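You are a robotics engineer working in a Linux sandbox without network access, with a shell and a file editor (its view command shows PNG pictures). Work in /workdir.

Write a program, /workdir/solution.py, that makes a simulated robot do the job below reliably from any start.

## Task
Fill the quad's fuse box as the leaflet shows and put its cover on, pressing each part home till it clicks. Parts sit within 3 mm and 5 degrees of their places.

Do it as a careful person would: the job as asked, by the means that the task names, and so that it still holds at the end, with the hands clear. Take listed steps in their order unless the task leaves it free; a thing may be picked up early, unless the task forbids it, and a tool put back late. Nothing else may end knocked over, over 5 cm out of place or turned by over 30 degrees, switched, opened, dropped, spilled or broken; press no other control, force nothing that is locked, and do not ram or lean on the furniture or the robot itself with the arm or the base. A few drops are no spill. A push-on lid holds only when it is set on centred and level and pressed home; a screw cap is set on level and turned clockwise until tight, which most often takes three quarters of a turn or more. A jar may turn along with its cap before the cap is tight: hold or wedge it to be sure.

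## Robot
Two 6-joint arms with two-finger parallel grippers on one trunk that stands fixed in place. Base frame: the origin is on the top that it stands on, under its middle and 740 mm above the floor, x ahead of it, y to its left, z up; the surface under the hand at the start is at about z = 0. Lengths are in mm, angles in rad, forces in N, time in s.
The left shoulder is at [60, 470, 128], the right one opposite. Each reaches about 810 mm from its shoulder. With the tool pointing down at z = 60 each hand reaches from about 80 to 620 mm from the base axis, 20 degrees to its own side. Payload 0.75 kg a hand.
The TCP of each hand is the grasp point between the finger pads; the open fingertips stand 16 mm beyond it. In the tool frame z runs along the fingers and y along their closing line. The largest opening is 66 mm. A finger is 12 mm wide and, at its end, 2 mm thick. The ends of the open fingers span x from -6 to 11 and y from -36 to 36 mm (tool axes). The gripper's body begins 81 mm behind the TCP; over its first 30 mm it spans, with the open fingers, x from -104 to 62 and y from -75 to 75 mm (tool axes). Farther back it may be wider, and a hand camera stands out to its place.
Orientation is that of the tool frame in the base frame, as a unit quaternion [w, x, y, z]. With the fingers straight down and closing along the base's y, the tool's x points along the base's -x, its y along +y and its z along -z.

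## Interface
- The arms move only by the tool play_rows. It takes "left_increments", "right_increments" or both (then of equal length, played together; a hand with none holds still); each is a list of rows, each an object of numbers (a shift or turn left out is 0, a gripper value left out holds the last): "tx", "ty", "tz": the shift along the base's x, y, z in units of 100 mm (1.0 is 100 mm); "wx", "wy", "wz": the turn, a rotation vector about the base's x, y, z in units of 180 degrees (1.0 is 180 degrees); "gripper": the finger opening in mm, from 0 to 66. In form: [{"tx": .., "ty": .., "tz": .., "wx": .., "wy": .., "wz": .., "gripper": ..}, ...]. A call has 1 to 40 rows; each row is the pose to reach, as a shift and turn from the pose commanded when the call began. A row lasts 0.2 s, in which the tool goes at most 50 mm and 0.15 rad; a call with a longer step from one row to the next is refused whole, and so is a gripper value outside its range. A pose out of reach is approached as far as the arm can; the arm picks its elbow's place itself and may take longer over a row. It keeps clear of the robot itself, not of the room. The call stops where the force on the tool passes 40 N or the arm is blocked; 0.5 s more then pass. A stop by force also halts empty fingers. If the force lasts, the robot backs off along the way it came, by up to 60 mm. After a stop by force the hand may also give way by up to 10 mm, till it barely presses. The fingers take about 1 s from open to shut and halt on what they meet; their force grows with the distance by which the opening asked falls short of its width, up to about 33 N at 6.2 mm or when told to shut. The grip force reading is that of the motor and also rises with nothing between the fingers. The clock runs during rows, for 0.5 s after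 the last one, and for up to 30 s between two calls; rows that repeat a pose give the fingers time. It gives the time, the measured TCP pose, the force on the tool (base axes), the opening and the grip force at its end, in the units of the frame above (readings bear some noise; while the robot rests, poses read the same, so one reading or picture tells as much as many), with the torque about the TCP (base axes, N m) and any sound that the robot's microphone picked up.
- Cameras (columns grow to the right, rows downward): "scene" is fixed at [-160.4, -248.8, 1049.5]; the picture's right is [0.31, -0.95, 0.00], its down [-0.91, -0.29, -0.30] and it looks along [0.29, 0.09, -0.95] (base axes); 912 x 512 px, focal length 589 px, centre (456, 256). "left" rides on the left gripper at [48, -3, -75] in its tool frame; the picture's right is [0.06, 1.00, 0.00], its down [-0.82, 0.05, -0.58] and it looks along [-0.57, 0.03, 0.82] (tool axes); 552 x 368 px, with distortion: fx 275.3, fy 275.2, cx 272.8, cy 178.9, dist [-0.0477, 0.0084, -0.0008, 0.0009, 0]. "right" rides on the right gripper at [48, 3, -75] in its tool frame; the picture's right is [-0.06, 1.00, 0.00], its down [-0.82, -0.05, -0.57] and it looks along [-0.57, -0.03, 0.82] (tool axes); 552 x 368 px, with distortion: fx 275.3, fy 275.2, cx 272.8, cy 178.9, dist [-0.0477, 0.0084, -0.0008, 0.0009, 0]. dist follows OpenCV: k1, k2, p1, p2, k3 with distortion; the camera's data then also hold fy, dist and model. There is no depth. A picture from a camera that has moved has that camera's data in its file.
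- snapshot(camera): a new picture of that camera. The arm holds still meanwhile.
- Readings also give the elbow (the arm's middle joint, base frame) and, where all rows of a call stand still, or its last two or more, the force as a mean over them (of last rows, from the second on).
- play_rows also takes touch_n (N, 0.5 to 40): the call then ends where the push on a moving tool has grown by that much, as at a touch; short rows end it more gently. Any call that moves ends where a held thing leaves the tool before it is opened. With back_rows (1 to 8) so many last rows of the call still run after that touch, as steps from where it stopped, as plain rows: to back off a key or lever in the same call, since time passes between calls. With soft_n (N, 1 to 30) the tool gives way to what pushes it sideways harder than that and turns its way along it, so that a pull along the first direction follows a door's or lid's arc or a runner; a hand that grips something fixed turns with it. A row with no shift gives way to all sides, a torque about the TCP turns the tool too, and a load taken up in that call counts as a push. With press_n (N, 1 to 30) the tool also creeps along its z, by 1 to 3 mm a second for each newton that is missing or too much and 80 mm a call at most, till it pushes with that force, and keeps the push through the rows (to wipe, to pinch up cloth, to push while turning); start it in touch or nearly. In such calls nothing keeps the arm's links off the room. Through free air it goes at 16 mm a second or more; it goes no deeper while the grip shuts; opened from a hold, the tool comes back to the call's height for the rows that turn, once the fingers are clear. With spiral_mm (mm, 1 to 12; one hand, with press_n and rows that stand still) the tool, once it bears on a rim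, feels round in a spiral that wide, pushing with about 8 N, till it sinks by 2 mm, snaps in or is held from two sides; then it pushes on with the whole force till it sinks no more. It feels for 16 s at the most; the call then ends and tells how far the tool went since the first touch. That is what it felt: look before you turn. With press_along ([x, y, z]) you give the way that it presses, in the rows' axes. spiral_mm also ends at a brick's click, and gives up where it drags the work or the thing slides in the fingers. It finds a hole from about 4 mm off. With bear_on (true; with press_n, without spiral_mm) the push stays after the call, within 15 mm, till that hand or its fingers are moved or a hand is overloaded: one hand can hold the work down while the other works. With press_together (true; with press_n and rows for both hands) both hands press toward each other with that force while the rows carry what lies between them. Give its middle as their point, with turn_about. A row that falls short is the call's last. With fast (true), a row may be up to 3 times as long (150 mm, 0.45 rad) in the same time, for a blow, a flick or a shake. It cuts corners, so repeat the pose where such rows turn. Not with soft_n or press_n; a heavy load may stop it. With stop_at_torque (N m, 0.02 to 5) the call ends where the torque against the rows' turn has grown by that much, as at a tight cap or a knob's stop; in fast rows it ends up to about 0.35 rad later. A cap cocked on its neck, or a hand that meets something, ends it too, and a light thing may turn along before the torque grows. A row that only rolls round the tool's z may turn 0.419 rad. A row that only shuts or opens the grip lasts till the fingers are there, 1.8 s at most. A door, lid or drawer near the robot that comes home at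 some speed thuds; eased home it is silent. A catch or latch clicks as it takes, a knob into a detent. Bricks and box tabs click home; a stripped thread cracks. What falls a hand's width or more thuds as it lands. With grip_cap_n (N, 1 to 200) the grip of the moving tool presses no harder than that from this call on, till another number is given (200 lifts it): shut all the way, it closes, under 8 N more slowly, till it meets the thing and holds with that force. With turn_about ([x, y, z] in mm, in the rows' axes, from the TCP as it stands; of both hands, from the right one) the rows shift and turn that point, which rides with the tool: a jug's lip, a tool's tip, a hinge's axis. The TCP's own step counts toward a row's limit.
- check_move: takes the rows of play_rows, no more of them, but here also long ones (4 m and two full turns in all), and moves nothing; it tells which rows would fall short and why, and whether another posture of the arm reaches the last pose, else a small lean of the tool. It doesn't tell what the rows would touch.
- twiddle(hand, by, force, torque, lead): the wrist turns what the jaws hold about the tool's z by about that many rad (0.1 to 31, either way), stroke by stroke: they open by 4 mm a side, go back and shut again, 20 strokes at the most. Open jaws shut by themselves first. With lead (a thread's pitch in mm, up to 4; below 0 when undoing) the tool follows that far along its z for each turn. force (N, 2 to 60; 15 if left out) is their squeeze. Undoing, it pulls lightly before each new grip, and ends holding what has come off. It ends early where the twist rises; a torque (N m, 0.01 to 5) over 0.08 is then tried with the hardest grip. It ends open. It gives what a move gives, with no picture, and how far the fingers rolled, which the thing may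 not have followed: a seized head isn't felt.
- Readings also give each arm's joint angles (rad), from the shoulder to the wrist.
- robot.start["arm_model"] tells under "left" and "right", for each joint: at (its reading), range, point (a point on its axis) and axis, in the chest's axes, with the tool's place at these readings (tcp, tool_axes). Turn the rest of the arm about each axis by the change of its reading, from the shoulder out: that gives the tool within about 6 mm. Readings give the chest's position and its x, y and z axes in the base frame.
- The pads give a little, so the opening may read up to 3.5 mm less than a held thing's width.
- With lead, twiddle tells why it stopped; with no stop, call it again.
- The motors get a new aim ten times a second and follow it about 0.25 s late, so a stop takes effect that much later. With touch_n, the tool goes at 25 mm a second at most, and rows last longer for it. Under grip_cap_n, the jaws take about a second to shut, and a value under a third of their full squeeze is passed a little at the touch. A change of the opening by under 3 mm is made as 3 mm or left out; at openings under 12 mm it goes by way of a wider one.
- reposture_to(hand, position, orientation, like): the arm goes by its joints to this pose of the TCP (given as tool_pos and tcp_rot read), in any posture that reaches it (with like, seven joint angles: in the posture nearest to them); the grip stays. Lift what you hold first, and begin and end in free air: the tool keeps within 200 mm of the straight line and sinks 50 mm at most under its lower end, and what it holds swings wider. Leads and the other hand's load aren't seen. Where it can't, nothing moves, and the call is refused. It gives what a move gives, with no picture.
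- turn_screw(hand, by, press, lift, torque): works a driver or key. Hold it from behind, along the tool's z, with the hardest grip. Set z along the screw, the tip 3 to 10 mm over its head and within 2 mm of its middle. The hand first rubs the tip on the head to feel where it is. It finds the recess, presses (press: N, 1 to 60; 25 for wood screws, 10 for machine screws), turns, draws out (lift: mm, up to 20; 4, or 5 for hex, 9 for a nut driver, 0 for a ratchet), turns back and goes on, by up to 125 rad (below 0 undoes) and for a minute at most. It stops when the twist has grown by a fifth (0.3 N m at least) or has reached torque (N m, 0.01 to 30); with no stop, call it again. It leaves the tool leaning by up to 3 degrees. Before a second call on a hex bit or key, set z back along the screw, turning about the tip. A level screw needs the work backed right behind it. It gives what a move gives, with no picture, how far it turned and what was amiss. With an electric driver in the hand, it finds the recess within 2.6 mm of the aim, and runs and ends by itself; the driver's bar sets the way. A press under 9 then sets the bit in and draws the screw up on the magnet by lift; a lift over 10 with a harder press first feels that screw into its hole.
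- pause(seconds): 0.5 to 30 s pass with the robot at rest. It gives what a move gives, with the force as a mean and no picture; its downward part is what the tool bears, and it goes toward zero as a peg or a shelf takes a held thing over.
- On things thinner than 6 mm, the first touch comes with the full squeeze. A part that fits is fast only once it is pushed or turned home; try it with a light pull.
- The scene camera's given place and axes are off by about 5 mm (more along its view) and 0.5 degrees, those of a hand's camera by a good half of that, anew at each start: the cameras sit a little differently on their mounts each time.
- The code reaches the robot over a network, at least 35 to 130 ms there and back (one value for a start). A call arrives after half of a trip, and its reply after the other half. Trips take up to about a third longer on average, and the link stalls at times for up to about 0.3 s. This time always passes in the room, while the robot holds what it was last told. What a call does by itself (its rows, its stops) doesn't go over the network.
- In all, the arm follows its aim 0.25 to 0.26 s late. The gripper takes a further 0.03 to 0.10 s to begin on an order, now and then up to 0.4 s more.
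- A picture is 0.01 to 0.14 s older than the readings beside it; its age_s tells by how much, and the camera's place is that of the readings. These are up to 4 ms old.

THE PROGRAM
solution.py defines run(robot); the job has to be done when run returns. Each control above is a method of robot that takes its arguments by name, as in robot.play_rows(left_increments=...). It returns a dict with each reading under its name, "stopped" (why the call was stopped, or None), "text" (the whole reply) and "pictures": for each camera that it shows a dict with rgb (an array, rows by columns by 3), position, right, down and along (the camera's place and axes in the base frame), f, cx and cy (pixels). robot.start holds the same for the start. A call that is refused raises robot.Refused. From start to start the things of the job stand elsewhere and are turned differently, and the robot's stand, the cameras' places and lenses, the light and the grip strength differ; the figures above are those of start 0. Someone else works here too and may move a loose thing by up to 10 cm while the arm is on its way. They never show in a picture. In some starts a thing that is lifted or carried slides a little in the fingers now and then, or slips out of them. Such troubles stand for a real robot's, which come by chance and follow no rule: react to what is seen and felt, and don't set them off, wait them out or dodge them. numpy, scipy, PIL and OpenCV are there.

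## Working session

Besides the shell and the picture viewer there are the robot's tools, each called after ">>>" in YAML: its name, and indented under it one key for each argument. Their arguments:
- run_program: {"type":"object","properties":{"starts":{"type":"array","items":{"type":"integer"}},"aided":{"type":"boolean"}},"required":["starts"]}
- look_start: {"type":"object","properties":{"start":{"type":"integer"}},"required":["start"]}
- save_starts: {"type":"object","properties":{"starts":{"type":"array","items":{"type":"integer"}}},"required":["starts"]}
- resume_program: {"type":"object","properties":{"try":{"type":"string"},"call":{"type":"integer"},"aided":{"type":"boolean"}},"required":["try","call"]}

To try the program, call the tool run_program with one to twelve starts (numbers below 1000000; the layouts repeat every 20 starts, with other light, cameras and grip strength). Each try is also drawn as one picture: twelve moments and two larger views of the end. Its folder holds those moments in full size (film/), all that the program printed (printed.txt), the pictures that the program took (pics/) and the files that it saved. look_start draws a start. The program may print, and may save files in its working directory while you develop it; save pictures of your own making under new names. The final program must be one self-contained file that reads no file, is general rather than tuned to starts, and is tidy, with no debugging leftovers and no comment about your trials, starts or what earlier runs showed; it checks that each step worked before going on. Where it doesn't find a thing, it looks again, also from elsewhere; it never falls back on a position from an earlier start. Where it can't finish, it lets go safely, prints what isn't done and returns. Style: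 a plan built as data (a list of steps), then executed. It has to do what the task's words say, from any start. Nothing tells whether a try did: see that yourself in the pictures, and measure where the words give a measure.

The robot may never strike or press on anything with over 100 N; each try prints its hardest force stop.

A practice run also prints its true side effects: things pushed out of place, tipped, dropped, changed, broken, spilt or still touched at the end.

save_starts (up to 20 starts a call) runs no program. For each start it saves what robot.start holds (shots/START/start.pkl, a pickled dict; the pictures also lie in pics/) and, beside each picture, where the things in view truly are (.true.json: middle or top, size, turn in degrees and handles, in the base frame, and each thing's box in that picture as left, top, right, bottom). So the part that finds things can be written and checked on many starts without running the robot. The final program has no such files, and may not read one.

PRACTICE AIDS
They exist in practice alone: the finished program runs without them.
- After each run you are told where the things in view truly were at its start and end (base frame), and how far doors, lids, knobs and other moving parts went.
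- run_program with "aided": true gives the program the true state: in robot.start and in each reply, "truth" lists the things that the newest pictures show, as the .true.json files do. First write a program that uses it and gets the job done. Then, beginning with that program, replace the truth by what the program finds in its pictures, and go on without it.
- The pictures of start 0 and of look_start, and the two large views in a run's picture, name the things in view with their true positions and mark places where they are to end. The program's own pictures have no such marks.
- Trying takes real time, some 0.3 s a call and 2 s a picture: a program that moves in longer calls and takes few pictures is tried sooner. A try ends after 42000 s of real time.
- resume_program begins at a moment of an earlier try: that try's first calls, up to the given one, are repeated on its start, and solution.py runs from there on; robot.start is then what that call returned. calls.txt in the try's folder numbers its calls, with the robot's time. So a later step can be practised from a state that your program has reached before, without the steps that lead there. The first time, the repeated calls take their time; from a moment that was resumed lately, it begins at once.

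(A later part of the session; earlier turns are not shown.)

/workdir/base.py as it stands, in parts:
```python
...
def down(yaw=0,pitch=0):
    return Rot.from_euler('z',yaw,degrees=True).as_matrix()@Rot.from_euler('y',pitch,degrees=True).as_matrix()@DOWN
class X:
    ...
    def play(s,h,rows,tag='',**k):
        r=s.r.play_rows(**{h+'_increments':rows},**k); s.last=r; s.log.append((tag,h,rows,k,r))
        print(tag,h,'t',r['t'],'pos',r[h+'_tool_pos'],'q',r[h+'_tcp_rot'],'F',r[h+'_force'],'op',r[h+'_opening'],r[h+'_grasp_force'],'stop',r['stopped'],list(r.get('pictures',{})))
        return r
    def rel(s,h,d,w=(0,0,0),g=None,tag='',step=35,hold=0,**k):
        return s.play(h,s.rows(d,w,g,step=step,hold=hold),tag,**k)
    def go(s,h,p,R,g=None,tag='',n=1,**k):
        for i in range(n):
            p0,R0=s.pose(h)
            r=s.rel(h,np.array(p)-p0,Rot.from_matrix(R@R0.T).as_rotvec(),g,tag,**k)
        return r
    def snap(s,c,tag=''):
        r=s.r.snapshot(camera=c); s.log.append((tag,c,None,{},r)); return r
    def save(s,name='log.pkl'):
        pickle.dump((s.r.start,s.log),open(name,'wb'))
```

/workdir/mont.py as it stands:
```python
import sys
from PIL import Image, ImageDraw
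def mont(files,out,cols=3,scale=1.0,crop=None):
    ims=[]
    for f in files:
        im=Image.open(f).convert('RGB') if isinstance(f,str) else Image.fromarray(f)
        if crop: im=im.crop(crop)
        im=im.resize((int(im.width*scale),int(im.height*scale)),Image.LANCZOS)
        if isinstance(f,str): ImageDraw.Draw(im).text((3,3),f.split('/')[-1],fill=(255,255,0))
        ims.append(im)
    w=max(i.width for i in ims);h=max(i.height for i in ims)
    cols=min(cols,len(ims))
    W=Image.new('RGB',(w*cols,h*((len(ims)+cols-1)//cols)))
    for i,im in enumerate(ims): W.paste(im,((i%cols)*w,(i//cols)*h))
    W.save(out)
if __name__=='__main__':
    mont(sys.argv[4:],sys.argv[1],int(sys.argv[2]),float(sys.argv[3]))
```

View /workdir/v/a.png

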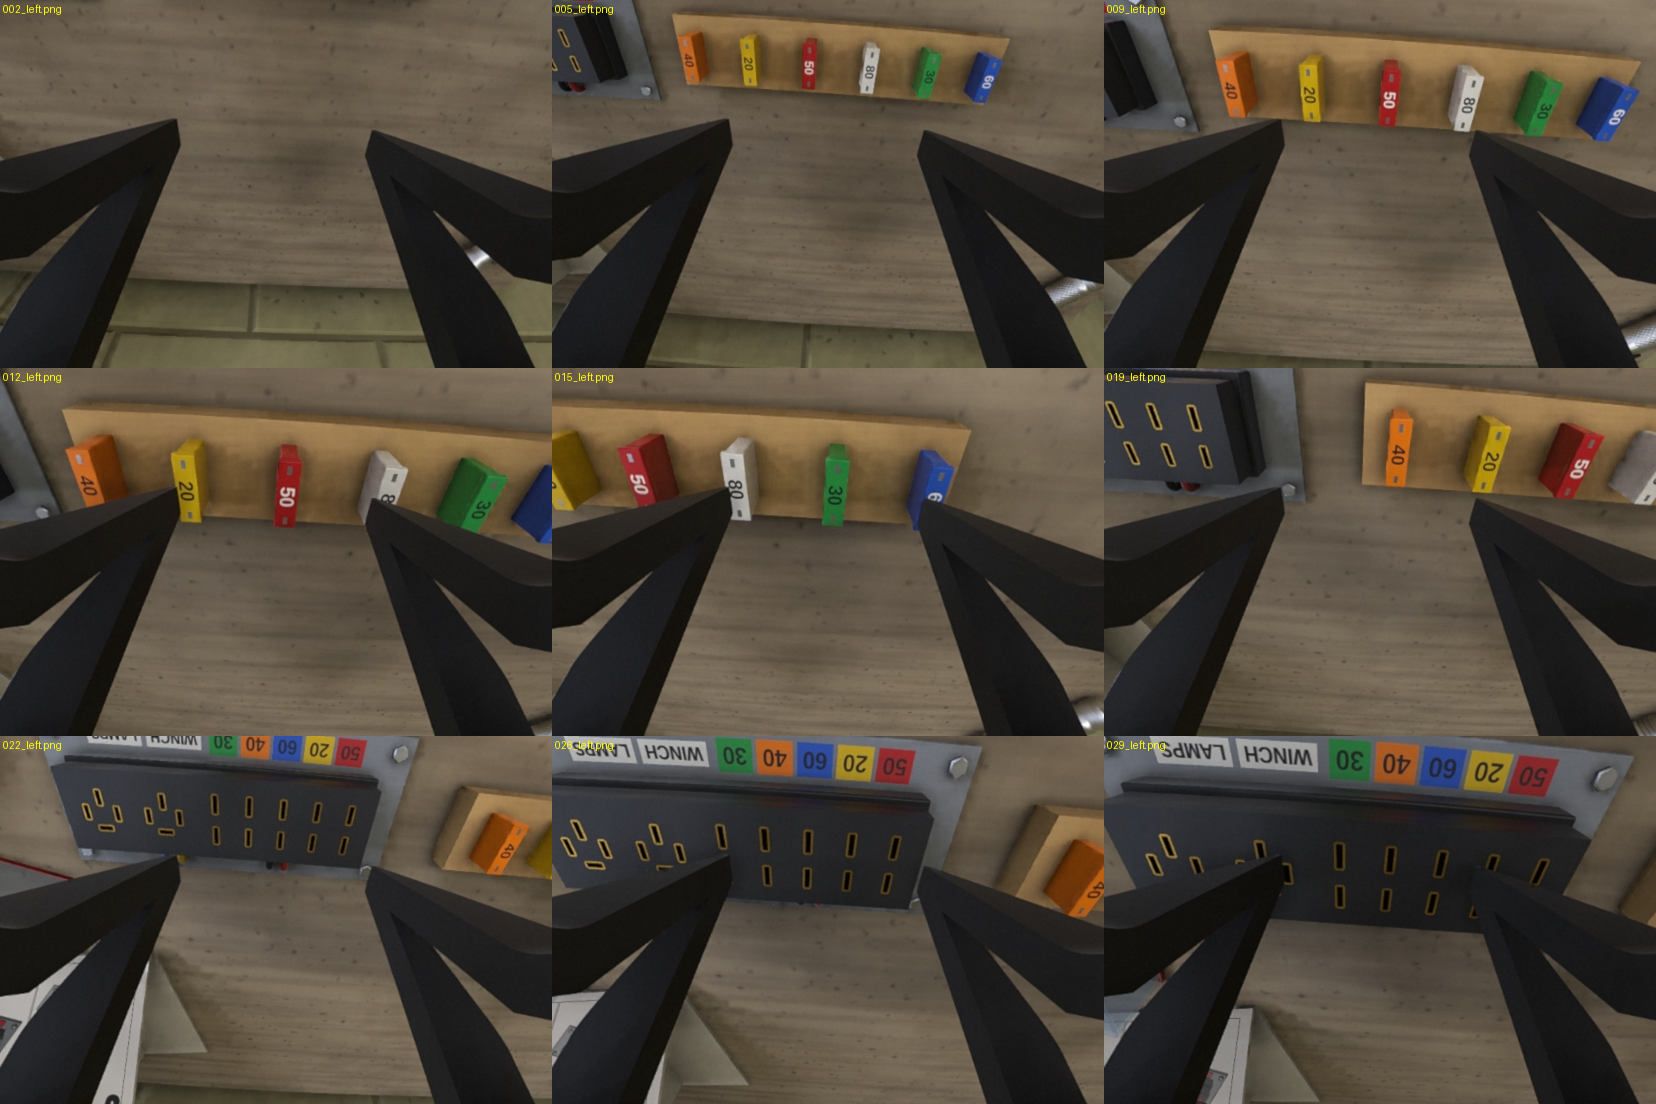

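View /workdir/v/b.png

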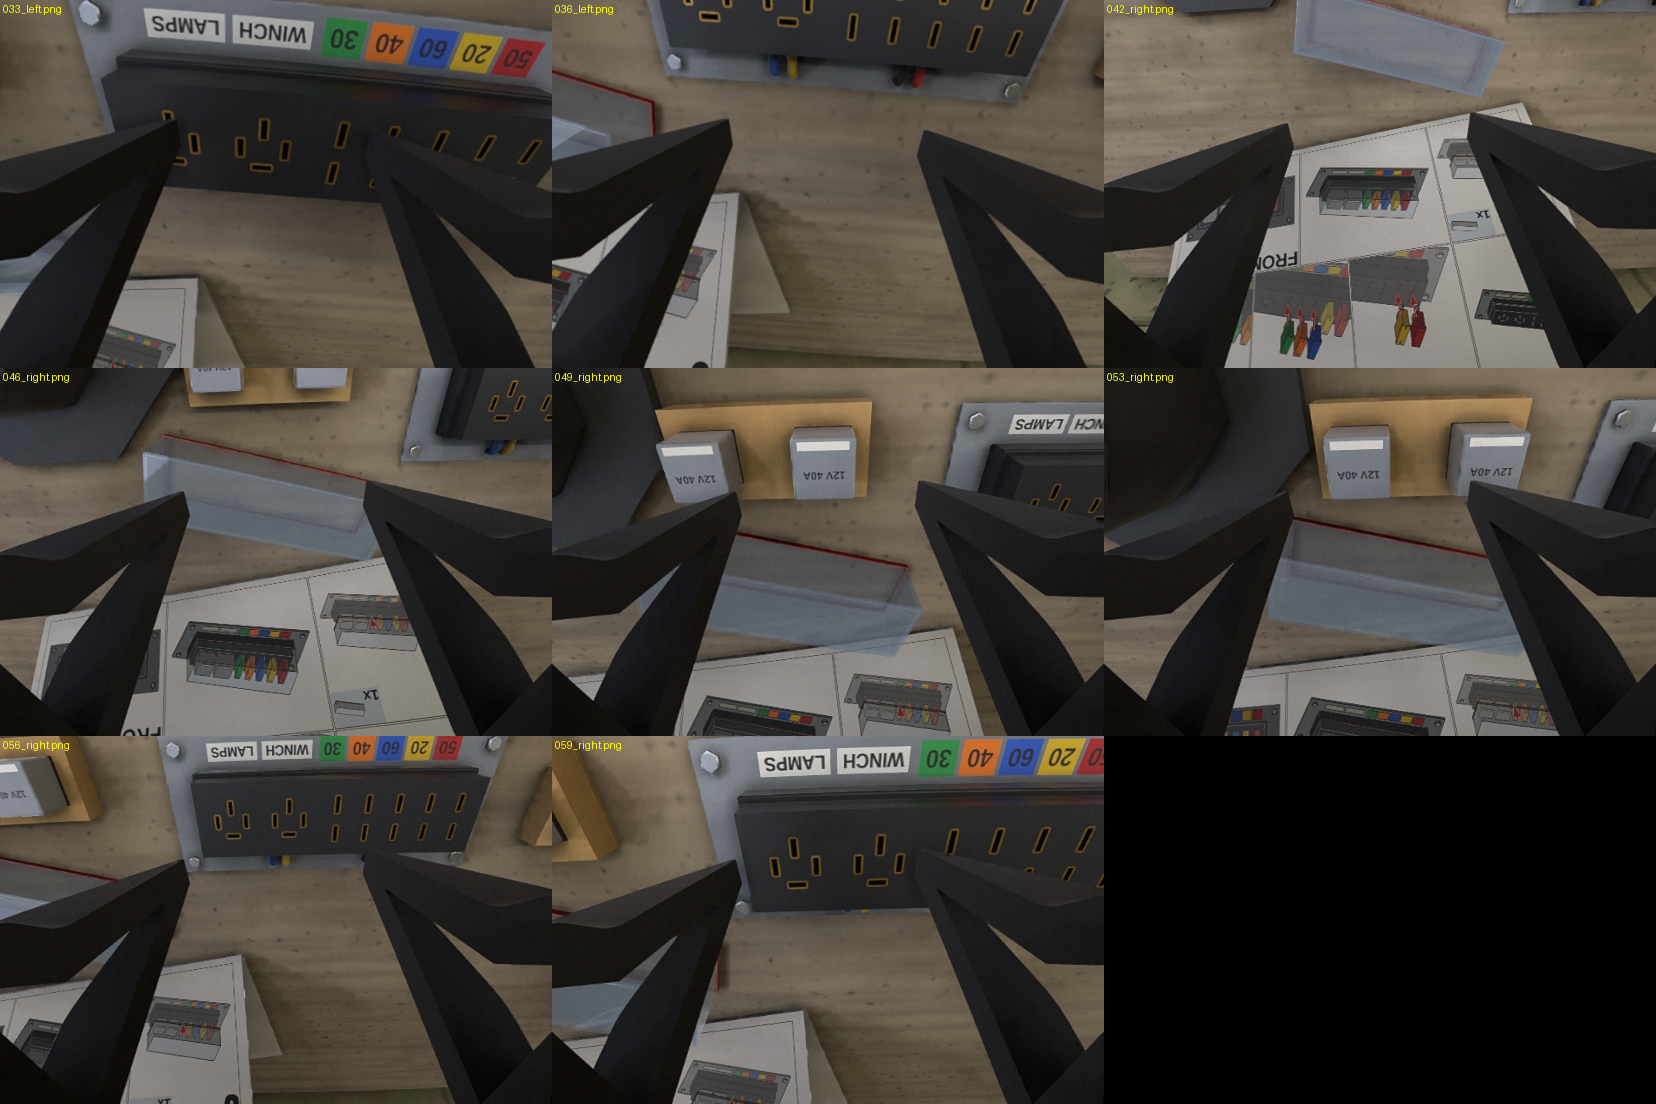

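```bash
cd /workdir; cat > geo.py <<'E'
import numpy as np, pickle, cv2
from scipy.spatial.transform import Rotation as Rot
def camR(p):
    R=np.array([p['right'],p['down'],p['along']],float).T
    u,_,vt=np.linalg.svd(R); return u@vt
def proj(p,P,R=None,t=None):
    R=camR(p) if R is None else R; t=np.array(p['position']) if t is None else t
    c=(np.asarray(P,float)-t)@R
    x=c[...,0]/c[...,2]; y=c[...,1]/c[...,2]
    if 'dist' in p:
        k1,k2,p1,p2,k3=p['dist']; r2=x*x+y*y; k=1+k1*r2+k2*r2*r2+k3*r2**3
        x,y=x*k+2*p1*x*y+p2*(r2+2*x*x), y*k+p1*(r2+2*y*y)+2*p2*x*y
    return np.stack([p['f']*x+p['cx'],p.get('fy',p['f'])*y+p['cy']],-1)
def rect(p,x0,x1,y0,y1,z,s=4,R=None,t=None):
    xs=np.arange(x1,x0,-1/s); ys=np.arange(y1,y0,-1/s)
    X,Y=np.meshgrid(xs,ys,indexing='ij')
    uv=proj(p,np.stack([X,Y,X*0+z],-1),R,t).astype(np.float32)
    return cv2.remap(np.ascontiguousarray(p['rgb']),uv[...,0],uv[...,1],cv2.INTER_CUBIC)
def start(s): return pickle.load(open(f'/workdir/shots/{s}/start.pkl','rb'))
OFF={s:(0,0) for s in range(20)}; OFF[5]=(100,0)
for s in (11,12,14,16): OFF[s]=(150,-50)
E
python3 - <<'E'
from geo import *
from mont import mont
from scipy.optimize import least_squares
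# slot centres in hand pictures
st,log=pickle.load(open('runs/002_start0/log.pkl','rb'))
pics=[(l[1],l[4]['pictures'][l[1]]) for l in log if l[2] is None]
print(len(pics), log[1][4]['truth'], log[1][4]['taken'])
ims=[]
for s in (12,18,5,9):
    p=start(s)['pictures']['scene']; o=OFF[s]
    im=rect(p,60+o[0],200+o[0],-230+o[1],40+o[1],25,3).copy()
    for x in range(60,201,20): cv2.line(im,(0,(200-x)*3),(10,(200-x)*3),(0,255,255)); cv2.putText(im,str(x),(12,(200-x)*3+4),0,.35,(0,255,255))
    for y in range(-220,41,20): cv2.line(im,((40-y)*3,0),((40-y)*3,10),(0,255,255)); cv2.putText(im,str(y),((40-y)*3-10,22),0,.35,(0,255,255))
    ims.append(im)
mont(ims,'v/a.png',2)
mont([pics[6][1]['rgb'][:200],pics[15][1]['rgb'][:200]],'v/b.png',1,3)
E
```

```text
17 [{'name': 'yellow maxi fuse', 'centre': [128.0, 100.0, 23.0], 'size': [9.0, 29.0, 34.0], 'yaw': -90.0, 'tilt': 0, 'foot_top_z': [6.0, 41.0]}, {'name': 'green maxi fuse', 'centre': [128.0, 220.0, 23.0], 'size': [9.0, 29.0, 34.0], 'yaw': -90.0, 'tilt': 0, 'foot_top_z': [6.0, 41.0]}, {'name': 'orange maxi fuse', 'centre': [128.0, 60.0, 23.0], 'size': [9.0, 29.0, 34.0], 'yaw': -90.0, 'tilt': 0, 'foot_top_z': [6.0, 41.0]}, {'name': 'red maxi fuse', 'centre': [128.0, 140.0, 23.0], 'size': [9.0, 29.0, 34.0], 'yaw': -90.0, 'tilt': 0, 'foot_top_z': [6.0, 41.0]}, {'name': 'blue maxi fuse', 'centre': [128.0, 260.0, 23.0], 'size': [9.0, 29.0, 34.0], 'yaw': -90.0, 'tilt': 0, 'foot_top_z': [6.0, 41.0]}, {'name': 'cube relay', 'centre': [103.0, -281.0, 26.0], 'size': [28.0, 28.0, 36.0], 'yaw': -90.0, 'tilt': 0, 'foot_top_z': [8.0, 44.0]}, {'name': 'cube relay', 'centre': [103.0, -339.0, 26.0], 'size': [28.0, 28.0, 36.0], 'yaw': -90.0, 'tilt': 0, 'foot_top_z': [8.0, 44.0]}, {'name': 'clear fuse cover', 'centre': [194.0, -312.0, 23.0],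 'size': [174.0, 50.0, 46.0], 'yaw': -105.0, 'tilt': 0, 'foot_top_z': [0.0, 47.0]}, {'name': 'white maxi fuse', 'centre': [128.0, 180.0, 23.0], 'size': [9.0, 29.0, 34.0], 'yaw': -90.0, 'tilt': 0, 'foot_top_z': [6.0, 41.0]}, {'name': 'fuse box leaflet', 'centre': [396.0, -359.0, 133.0], 'size': [420.0, 193.0, 265.0], 'yaw': -79.0, 'tilt': 0, 'foot_top_z': [0.0, 265.0]}, {'name': 'flashlight', 'centre': [438.0, 485.0, 22.0], 'size': [167.0, 44.0, 44.0], 'yaw': -35.0, 'tilt': 0, 'foot_top_z': [0.0, 44.0], 'handles': [[419.0, 498.0, 18.0]]}] 
```

View /workdir/v/a.png

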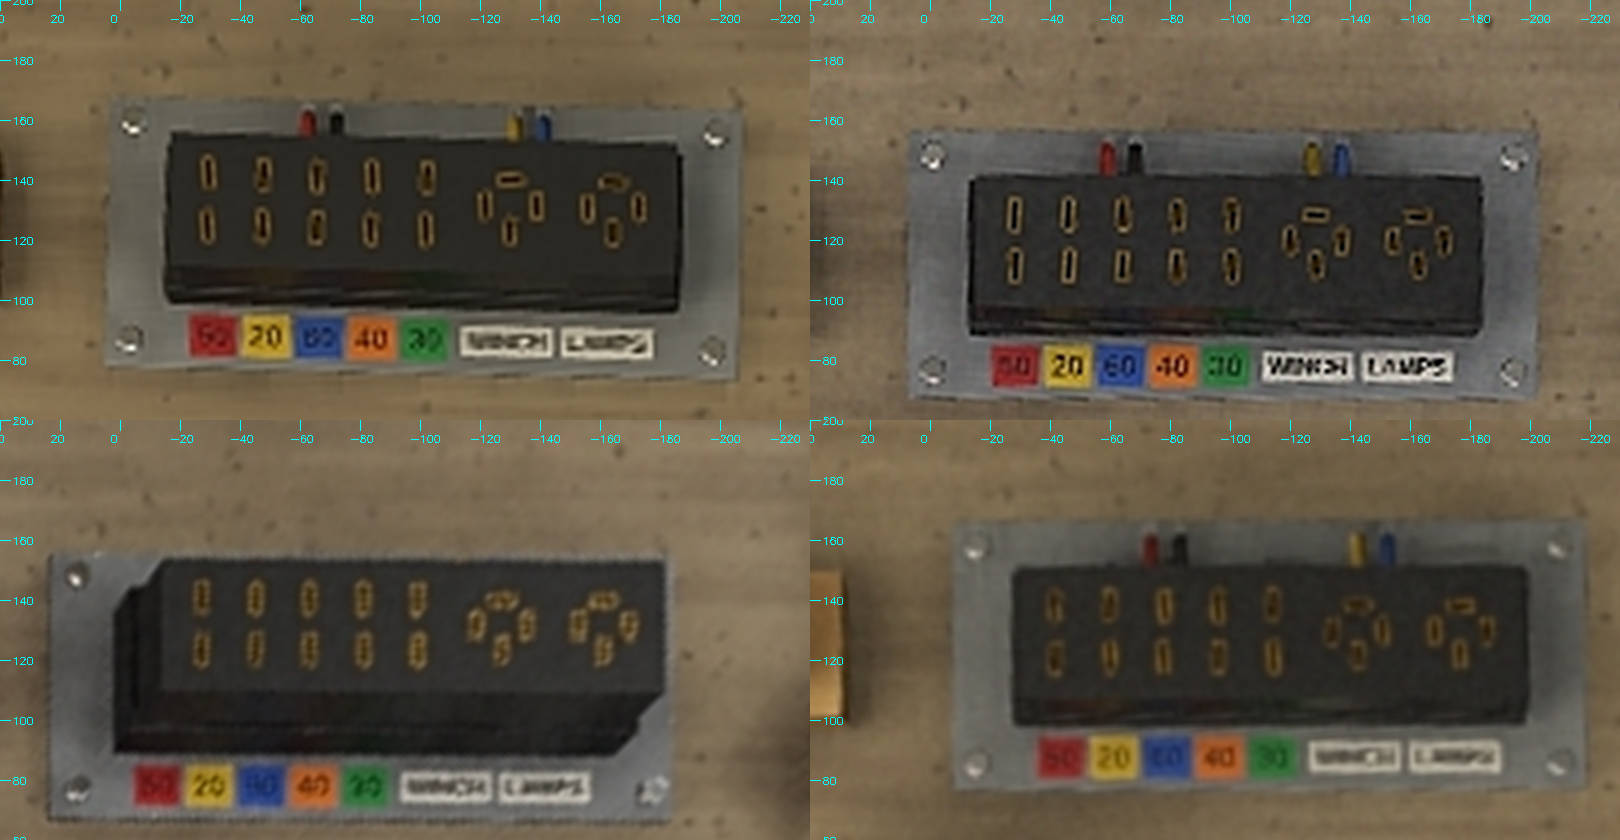

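View /workdir/v/b.png

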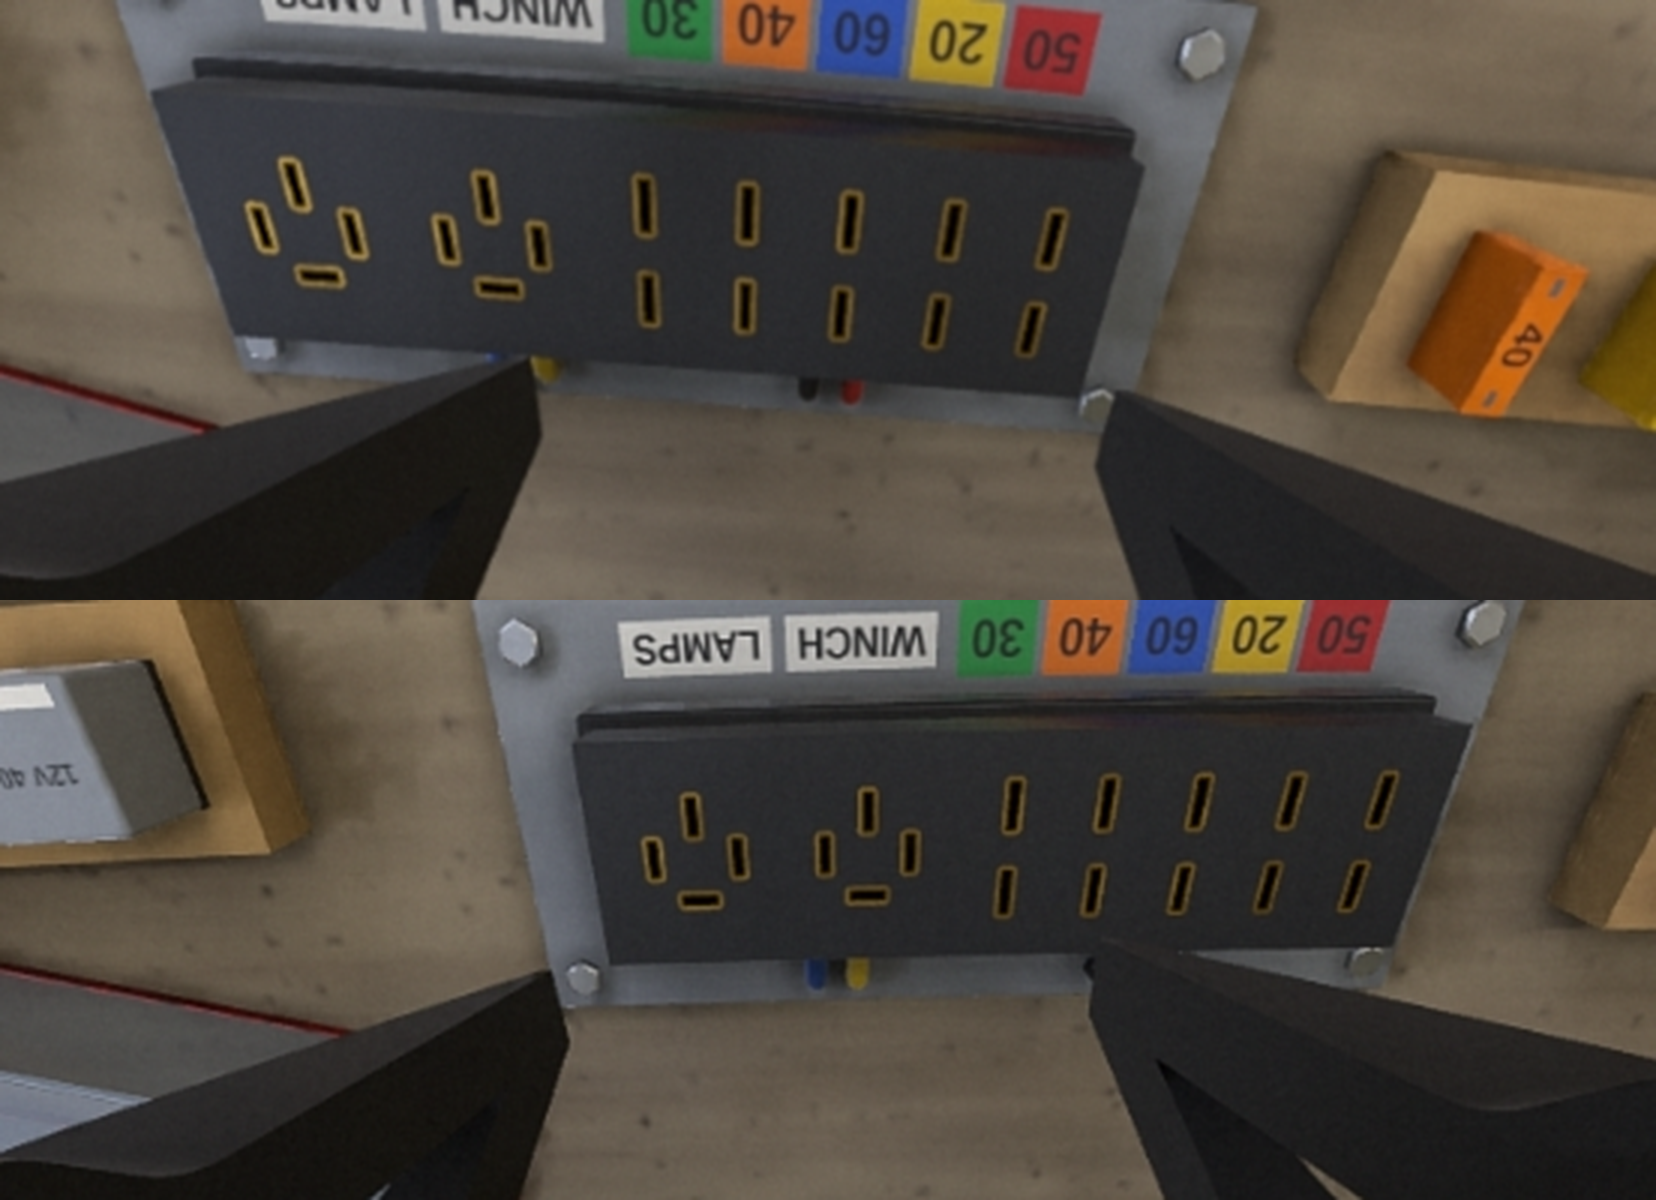

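```bash
cd /workdir; cat > ba0.py <<'E'
from geo import *
from mont import mont
from scipy.optimize import least_squares
from scipy import ndimage as ni
st,log=pickle.load(open('runs/002_start0/log.pkl','rb'))
pics=[l[4]['pictures'][l[1]] for l in log if l[2] is None]
def model(m):
    a,r1,r2,dn,df,ds,sx=m
    P=[[-a,67-18*i,0] for i in range(5)]+[[a,67-18*i,0] for i in range(5)]
    for r in (r1,r2): P+=[[-dn,r,0],[sx,r+ds,0],[sx,r-ds,0],[df,r,0]]
    return np.array(P,float)+[128,-100,25]
A=[(1051,239),(951,230),(849,221),(747,213),(644,205),(1030,329),(935,321),(840,314),(744,306),(649,298),(485,197),(538,246),(446,239),(498,288),(294,184),(352,233),(262,227),(319,276)]
B=[(1382,800),(1291,801),(1199,802),(1106,803),(1013,805),(1354,886),(1268,887),(1181,888),(1093,890),(1004,891),(868,811),(910,852),(824,853),(866,895),(692,816),(738,856),(653,859),(700,900)]
A=(np.array(A)+.5)/3-.5; B=(np.array(B)-[0,600]+.5)/3-.5
def pose(p,v): return Rot.from_rotvec(v[:3]).as_matrix()@camR(p), p['position']+v[3:6]
def res(v):
    P=model(v[12:])
    return np.r_[(proj(pics[6],P,*pose(pics[6],v[:6]))-A).ravel(),(proj(pics[15],P,*pose(pics[15],v[6:12]))-B).ravel()]
r=least_squares(res,np.r_[np.zeros(12),8.5,-33,-67,8.5,8.5,8.5,0])
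print(r.fun.std(),np.degrees(r.x[:3]),r.x[3:6],np.degrees(r.x[6:9]),r.x[9:12],r.x[12:])
V={6:r.x[:6],15:r.x[6:12]}
def grid(im,x1,y1,s,xs,ys):
    im=im.copy()
    for x in xs: cv2.line(im,(0,int((x1-x)*s)),(12,int((x1-x)*s)),(0,255,255)); cv2.putText(im,str(x),(14,int((x1-x)*s)+4),0,.4,(0,255,255))
    for y in ys: cv2.line(im,(int((y1-y)*s),0),(int((y1-y)*s),12),(0,255,255)); cv2.putText(im,str(y),(int((y1-y)*s)-12,26),0,.4,(0,255,255))
    return im
if __name__=='__main__':
  for z in (0,1,2,3,4,5,6):
    a=rect(pics[6],90,100,-110,-20,z,6,*pose(pics[6],V[6])).astype(float); b=rect(pics[15],90,100,-110,-20,z,6,*pose(pics[15],V[15])).astype(float)
    print(z,np.corrcoef(a.ravel(),b.ravel())[0,1])
  mont([grid(rect(pics[15],100,156,-200,0,25,8,*pose(pics[15],V[15])),156,0,8,range(100,156,10),range(-200,0,10)),grid(rect(pics[15],75,175,-210,10,3,7,*pose(pics[15],V[15])),175,10,7,range(80,176,10),range(-200,10,10))],'v/a.png',1)
E
python3 ba0.py
```

```text
0.11338791208868604 [-1.47873706 -1.47902328  0.59481969] [ -2.54571691  -8.56798488 -15.9225231 ] [-0.25353216  0.63690689  1.74895345] [ 2.12160104 -5.1607808  -3.7641433 ] [  8.46009514 -33.03024456 -67.03124238   7.89543502   8.61135268
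   8.42616922   0.07903322]
0 0.7322627683376948
1 0.713359930658385
2 0.6987687674531944
3 0.6756904932609376
4 0.6379409809426273
5 0.590317113476457
6 0.5447351390103795
```

View /workdir/v/a.png

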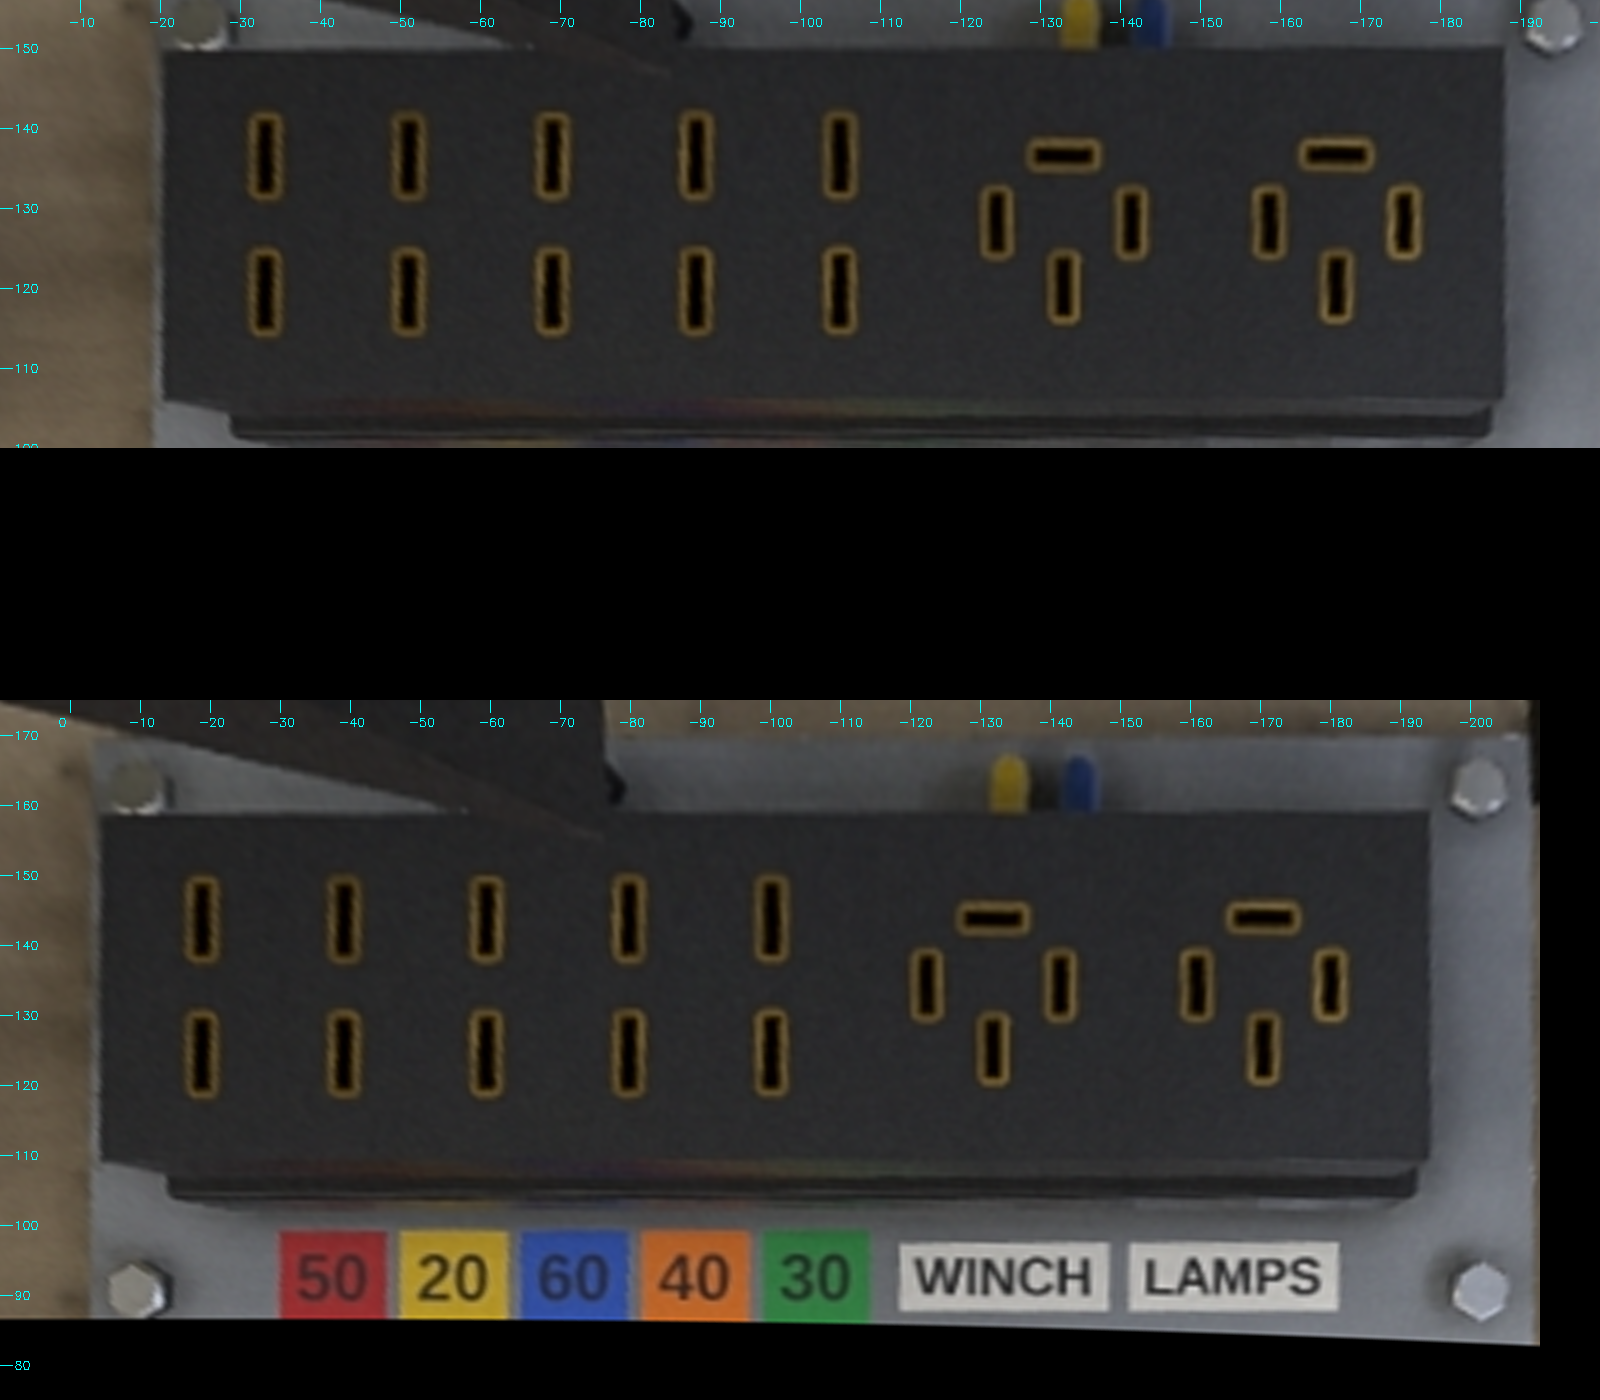

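```bash
cd /workdir; cat >> base.py <<'E'
def grip_rot(h,lean,yaw=0):
    s=1 if h=='left' else -1
    return Rot.from_euler('z',yaw,degrees=True).as_matrix()@Rot.from_euler('x',-s*lean,degrees=True).as_matrix()@down(-90*s)
E
cat > p2.py <<'E'
def run(robot):
    x=X(robot)
    t={t['name']:t['centre'] for t in robot.start['truth']}
    o=np.array(t['blue maxi fuse'])-[128,260,23]
    x.go('right',np.array([250,-300,280]),grip_rot('right',0),tag='R')
    x.go('left',o+[128,160,160],grip_rot('left',0),tag='L')
    def chk(h,p,R):
        p0,R0=x.pose(h)
        r=robot.check_move(**{h+'_increments':x.rows(np.array(p)-p0,Rot.from_matrix(R@R0.T).as_rotvec(),step=4000,astep=9)})
        return {k:v for k,v in r.items() if k not in('pictures','truth','stopped')}
    for lean in (-30,-20,-10,0,10):
        print('relay',lean,chk('right',o+[103,-339,45],grip_rot('right',lean)))
    for lean in (0,10,20,30,40):
        print('blue',lean,chk('left',o+[128,260,45],grip_rot('left',lean)))
        print('slot',lean,chk('left',o+[128,-101,55],grip_rot('left',lean)))
    lean=15 if o[0]<50 else 32
    R=grip_rot('left',lean)
    x.go('left',o+[128,140,100],R,tag='L',n=2); x.snap('left','rack')
    x.go('left',o+[128,140,65],R,tag='L',n=2); x.snap('left','rack')
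    x.rel('left',[0,0,0],g=29,hold=6); x.snap('left','rack')
    x.rel('left',[0,0,0],g=0,hold=6); x.snap('left','rack')
    x.rel('left',[0,0,40],g=40,hold=6)
    x.go('left',o+[128,-65,100],R,tag='L',n=2); x.snap('left','box')
    x.go('left',o+[128,-65,75],R,tag='L',n=1); x.snap('left','box')
    for ax in range(3):
        for k,sg in enumerate([1]*4+[-1]*8+[1]*8+[-1]*4):
            d=np.zeros(3); d[ax]=sg*2
            x.rel('left',d,tag='id%d'%ax,hold=1)
            if k%2: x.snap('left','id')
    for i in range(4):
        d=np.array([[3,0,0],[0,3,0],[0,0,-3],[-3,-3,3]][i],float)
        rows=[]
        for k in range(12):
            a=(1-k/11)*(-1)**k
            rows+= x.rows(d+a*np.array([4,4,6]),a*np.array([.02,.02,.02]),step=99,astep=9)
        x.play('left',rows,'dither'); x.snap('left','dither')
    x.go('left',o+[128,200,160],R,tag='L')
    R=grip_rot('right',0)
    x.go('right',o+[128,-140,110],R,tag='R',n=2); x.snap('right','box')
    x.go('right',o+[128,-140,80],R,g=40,tag='R',n=1); x.snap('right','box')
    for ax in range(3):
        for k,sg in enumerate([1]*3+[-1]*6+[1]*6+[-1]*3):
            d=np.zeros(3); d[ax]=sg*2
            x.rel('right',d,tag='id%d'%ax,hold=1)
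            if k%3==2: x.snap('right','id')
    x.go('right',o+[103,-281,110],R,tag='R',n=2); x.snap('right','relay')
    x.go('right',o+[103,-281,70],R,tag='R',n=2); x.snap('right','relay')
    c=np.array(t['clear fuse cover'])
    x.go('right',c+[0,0,130],R,g=66,tag='R',n=2); x.snap('right','cover')
    x.go('right',c+[0,0,60],R,g=66,tag='R',n=2); x.snap('right','cover')
    x.save()
E
cat base.py p2.py > solution.py
```

```text
(no output)
```

>>> run_program:
  starts: [0,12]
  aided: true

```text
start 0: the program ran to its end; ended at 193 s after 239 calls; force stops 0; side effects: none; picture: runs/003_start0/film.png
truly, at the start (base frame, mm): yellow maxi fuse middle [128.0, 100.0, 23.0], turned -90.0 degrees; green maxi fuse middle [128.0, 220.0, 23.0], turned -90.0 degrees; orange maxi fuse middle [128.0, 60.0, 23.0], turned -90.0 degrees; red maxi fuse middle [128.0, 140.0, 23.0], turned -90.0 degrees; blue maxi fuse middle [128.0, 260.0, 23.0], turned -90.0 degrees; cube relay middle [103.0, -281.0, 26.0], turned -90.0 degrees; cube relay middle [103.0, -339.0, 26.0], turned -90.0 degrees; clear fuse cover middle [194.0, -312.0, 23.0], turned -105.0 degrees; fuse box leaflet middle [396.0, -359.0, 133.0], turned -79.0 degrees; white maxi fuse middle [128.0, 180.0, 23.0], turned -90.0 degrees; flashlight middle [438.0, 485.0, 22.0], turned -35.0 degrees
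truly, at the end (base frame, mm): yellow maxi fuse middle [128.0, 100.0, 23.0], turned -90.0 degrees; green maxi fuse middle [128.0, 220.0, 23.0], turned -90.0 degrees; orange maxi fuse middle [128.0, 60.0, 23.0], turned -90.0 degrees; red maxi fuse middle [128.0, 140.0, 23.0], turned -90.0 degrees; blue maxi fuse middle [128.0, 260.0, 23.0], turned -90.0 degrees; cube relay middle [103.0, -281.0, 26.0], turned -90.0 degrees; cube relay middle [103.0, -339.0, 26.0], turned -90.0 degrees; clear fuse cover middle [194.0, -312.0, 23.0], turned -105.0 degrees; white maxi fuse middle [128.0, 180.0, 23.0], turned -90.0 degrees; fuse box leaflet middle [396.0, -359.0, 133.0], turned -79.0 degrees
pos [126.0, -137.0, 78.5] q [0.004, 0.708, -0.706, 0.002] F [0.7, 3.0, 0.2] op 40.0 0.1 stop None []
id2 right t 172.0 pos [126.2, -137.0, 77.9] q [0.003, 0.708, -0.706, 0.001] F [0.7, 2.3, 1.6] op 40.0 0.1 stop None []
id2 right t 173.0 pos [126.5, -136.4, 77.1] q [0.001, 0.708, -0.706, -0.001] F [0.1, 2.0, 1.1] op 40.0 0.0 stop None []
id2 right t 174.1 pos [126.4, -135.7, 77.1] q [-0.001, 0.708, -0.706, -0.002] F [-0.4, 1.9, 1.9] op 40.0 0.1 stop None []
id2 right t 175.3 pos [126.4, -135.9, 76.9] q [0.0, 0.708, -0.706, -0.001] F [0.0, -0.1, -0.4] op 40.0 0.1 stop None []
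id2 right t 176.3 pos [126.1, -137.0, 76.7] q [0.002, 0.708, -0.706, 0.0] F [-0.5, -0.7, -0.7] op 40.0 0.1 stop None []
id2 right t 177.3 pos [126.0, -137.7, 77.1] q [0.004, 0.708, -0.706, 0.001] F [0.4, -0.1, -1.0] op 40.0 0.0 stop None []
id2 right t 178.5 pos [125.8, -139.1, 77.2] q [0.007, 0.708, -0.706, 0.003] F [-0.4, -1.1, -1.2] op 40.0 0.1 stop None []
id2 right t 179.5 pos [125.5, -140.1, 77.6] q [0.009, 0.708, -0.706, 0.004] F [0.0, -1.3, -1.6] op 40.0 0.0 stop None []
id2 right t 180.6 pos [125.3, -140.2, 78.6] q [0.01, 0.708, -0.706, 0.006] F [0.0, -1.9, -2.3] op 40.0 0.0 stop None []
id2 right t 181.8 pos [125.4, -139.9, 78.9] q [0.01, 0.708, -0.706, 0.005] F [-0.2, -0.4, -0.4] op 40.0 0.0 stop None []
id2 right t 182.8 pos [125.6, -138.6, 79.2] q [0.008, 0.708, -0.706, 0.004] F [1.1, 1.0, -1.0] op 40.0 0.1 stop None []
id2 right t 183.8 pos [126.0, -136.9, 79.1] q [0.004, 0.708, -0.706, 0.001] F [0.3, 2.6, 0.1] op 40.0 0.2 stop None []
R right t 185.7 pos [102.7, -278.5, 111.5] q [-0.001, 0.708, -0.706, -0.002] F [1.0, 3.6, -0.4] op 40.0 0.1 stop None []
R right t 186.5 pos [102.8, -281.9, 110.5] q [-0.001, -0.706, 0.708, 0.001] F [0.8, 5.3, -0.1] op 40.0 0.0 stop None []
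R right t 187.6 pos [103.7, -281.2, 76.0] q [0.006, -0.706, 0.708, 0.004] F [0.3, 0.4, 2.6] op 40.0 0.1 stop None []
R right t 188.5 pos [103.0, -280.5, 69.1] q [0.004, -0.705, 0.709, -0.002] F [-0.1, 0.2, 3.1] op 40.0 0.1 stop None []
R right t 190.1 pos [189.6, -314.3, 145.0] q [0.014, 0.709, -0.705, 0.002] F [-0.7, -0.1, -2.5] op 65.9 0.1 stop None []
R right t 190.9 pos [195.5, -312.6, 152.1] q [0.005, 0.707, -0.707, 0.001] F [1.1, 0.8, -3.3] op 65.9 0.1 stop None []
R right t 192.2 pos [196.7, -309.9, 94.9] q [0.017, -0.707, 0.707, 0.002] F [0.3, 0.0, 1.2] op 65.9 0.1 stop None []
R right t 193.1 pos [193.8, -310.9, 81.4] q [-0.002, 0.707, -0.707, -0.001] F [0.4, -0.3, 2.1] op 65.9 0.1 stop None []

start 12: the program ran to its end; ended at 171 s after 239 calls; force stops 0; side effects: none; picture: runs/003_start12/film.png
truly, at the start (base frame, mm): yellow maxi fuse middle [278.0, 50.0, 23.0], turned -90.0 degrees; green maxi fuse middle [278.0, 170.0, 23.0], turned -90.0 degrees; orange maxi fuse middle [278.0, 10.0, 23.0], turned -90.0 degrees; red maxi fuse middle [278.0, 90.0, 23.0], turned -90.0 degrees; blue maxi fuse middle [278.0, 210.0, 23.0], turned -90.0 degrees; cube relay middle [253.0, -331.0, 26.0], turned -90.0 degrees; cube relay middle [253.0, -389.0, 26.0], turned -90.0 degrees; clear fuse cover middle [330.0, -445.0, 23.0], turned -93.0 degrees; white maxi fuse middle [278.0, 130.0, 23.0], turned -90.0 degrees; fuse box leaflet middle [531.0, -395.0, 133.0], turned -83.0 degrees
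truly, at the end (base frame, mm): yellow maxi fuse middle [278.0, 50.0, 23.0], turned -90.0 degrees; green maxi fuse middle [278.0, 170.0, 23.0], turned -90.0 degrees; orange maxi fuse middle [278.0, 10.0, 23.0], turned -90.0 degrees; red maxi fuse middle [278.0, 90.0, 23.0], turned -90.0 degrees; blue maxi fuse middle [278.0, 210.0, 23.0], turned -90.0 degrees; cube relay middle [253.0, -331.0, 26.0], turned -90.0 degrees; cube relay middle [253.0, -389.0, 26.0], turned -90.0 degrees; clear fuse cover middle [330.0, -445.0, 23.0], turned -93.0 degrees; white maxi fuse middle [278.0, 130.0, 23.0], turned -90.0 degrees; fuse box leaflet middle [531.0, -395.0, 133.0], turned -83.0 degrees; flashlight middle [588.0, 435.0, 22.0], turned -35.0 degrees
8.2, 77.8] q [-0.003, -0.707, 0.707, 0.002] F [0.9, 1.4, 1.3] op 40.0 0.1 stop None []
id2 right t 151.9 pos [279.3, -187.4, 77.7] q [0.001, 0.707, -0.707, -0.002] F [0.3, 2.3, 1.0] op 40.0 0.1 stop None []
id2 right t 152.9 pos [279.5, -187.7, 76.3] q [0.0, 0.707, -0.707, -0.002] F [1.4, 1.3, 1.4] op 40.0 0.0 stop None []
id2 right t 153.8 pos [278.9, -188.0, 75.5] q [-0.001, 0.707, -0.707, -0.002] F [0.7, 0.9, 1.8] op 40.0 0.0 stop None []
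id2 right t 154.8 pos [278.8, -188.2, 75.3] q [-0.001, 0.707, -0.707, -0.002] F [0.8, 1.3, 0.9] op 40.0 0.1 stop None []
id2 right t 155.8 pos [278.5, -188.8, 75.0] q [0.002, 0.707, -0.707, -0.002] F [-0.4, -0.1, -1.1] op 40.0 0.1 stop None []
id2 right t 156.8 pos [277.9, -189.7, 75.3] q [0.004, 0.707, -0.707, -0.002] F [-1.1, -0.7, -1.3] op 40.0 0.0 stop None []
id2 right t 157.8 pos [277.1, -190.7, 75.5] q [-0.007, -0.707, 0.707, 0.001] F [-0.2, -1.1, -1.9] op 40.0 0.1 stop None []
id2 right t 158.7 pos [276.8, -191.2, 75.9] q [-0.009, -0.707, 0.707, 0.001] F [-1.1, -1.2, -1.8] op 40.0 0.0 stop None []
id2 right t 159.7 pos [277.1, -190.9, 77.1] q [-0.01, -0.707, 0.707, 0.001] F [-0.2, -1.6, -2.1] op 40.0 0.1 stop None []
id2 right t 160.7 pos [277.2, -190.8, 77.3] q [-0.01, -0.707, 0.707, 0.001] F [1.0, 1.1, -1.0] op 40.0 0.0 stop None []
id2 right t 161.6 pos [277.7, -190.4, 77.5] q [0.008, 0.707, -0.707, -0.001] F [-0.2, 1.0, -0.9] op 40.0 0.2 stop None []
id2 right t 162.6 pos [278.4, -189.4, 77.4] q [-0.005, -0.707, 0.707, 0.001] F [0.0, 1.1, 0.2] op 40.0 0.2 stop None []
R right t 164.2 pos [255.5, -326.1, 108.9] q [0.001, -0.706, 0.708, 0.002] F [2.8, 1.8, 0.1] op 40.0 0.1 stop None []
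R right t 164.9 pos [252.5, -332.5, 110.5] q [-0.001, 0.708, -0.706, -0.002] F [3.5, 2.9, -0.2] op 40.0 0.1 stop None []
R right t 165.9 pos [252.7, -333.3, 78.3] q [-0.009, 0.708, -0.707, 0.004] F [0.4, -1.1, 2.3] op 40.0 0.0 stop None []
R right t 166.7 pos [252.4, -332.0, 68.3] q [-0.002, -0.705, 0.709, -0.002] F [-0.8, -1.0, 1.7] op 40.0 0.1 stop None []
R right t 168.2 pos [327.7, -443.6, 149.1] q [0.003, 0.708, -0.706, -0.004] F [-3.4, -0.5, -0.1] op 66.0 0.0 stop None []
R right t 169.0 pos [330.4, -444.6, 152.2] q [0.0, -0.707, 0.707, 0.002] F [-2.5, 0.2, -0.5] op 66.0 0.1 stop None []
R right t 170.0 pos [332.9, -444.6, 89.5] q [-0.004, 0.707, -0.707, 0.001] F [-0.3, 1.4, 1.1] op 66.0 0.1 stop None []
R right t 170.8 pos [329.5, -446.1, 81.8] q [0.001, -0.707, 0.708, -0.003] F [0.1, -0.1, 1.0] op 66.0 0.0 stop None []
```

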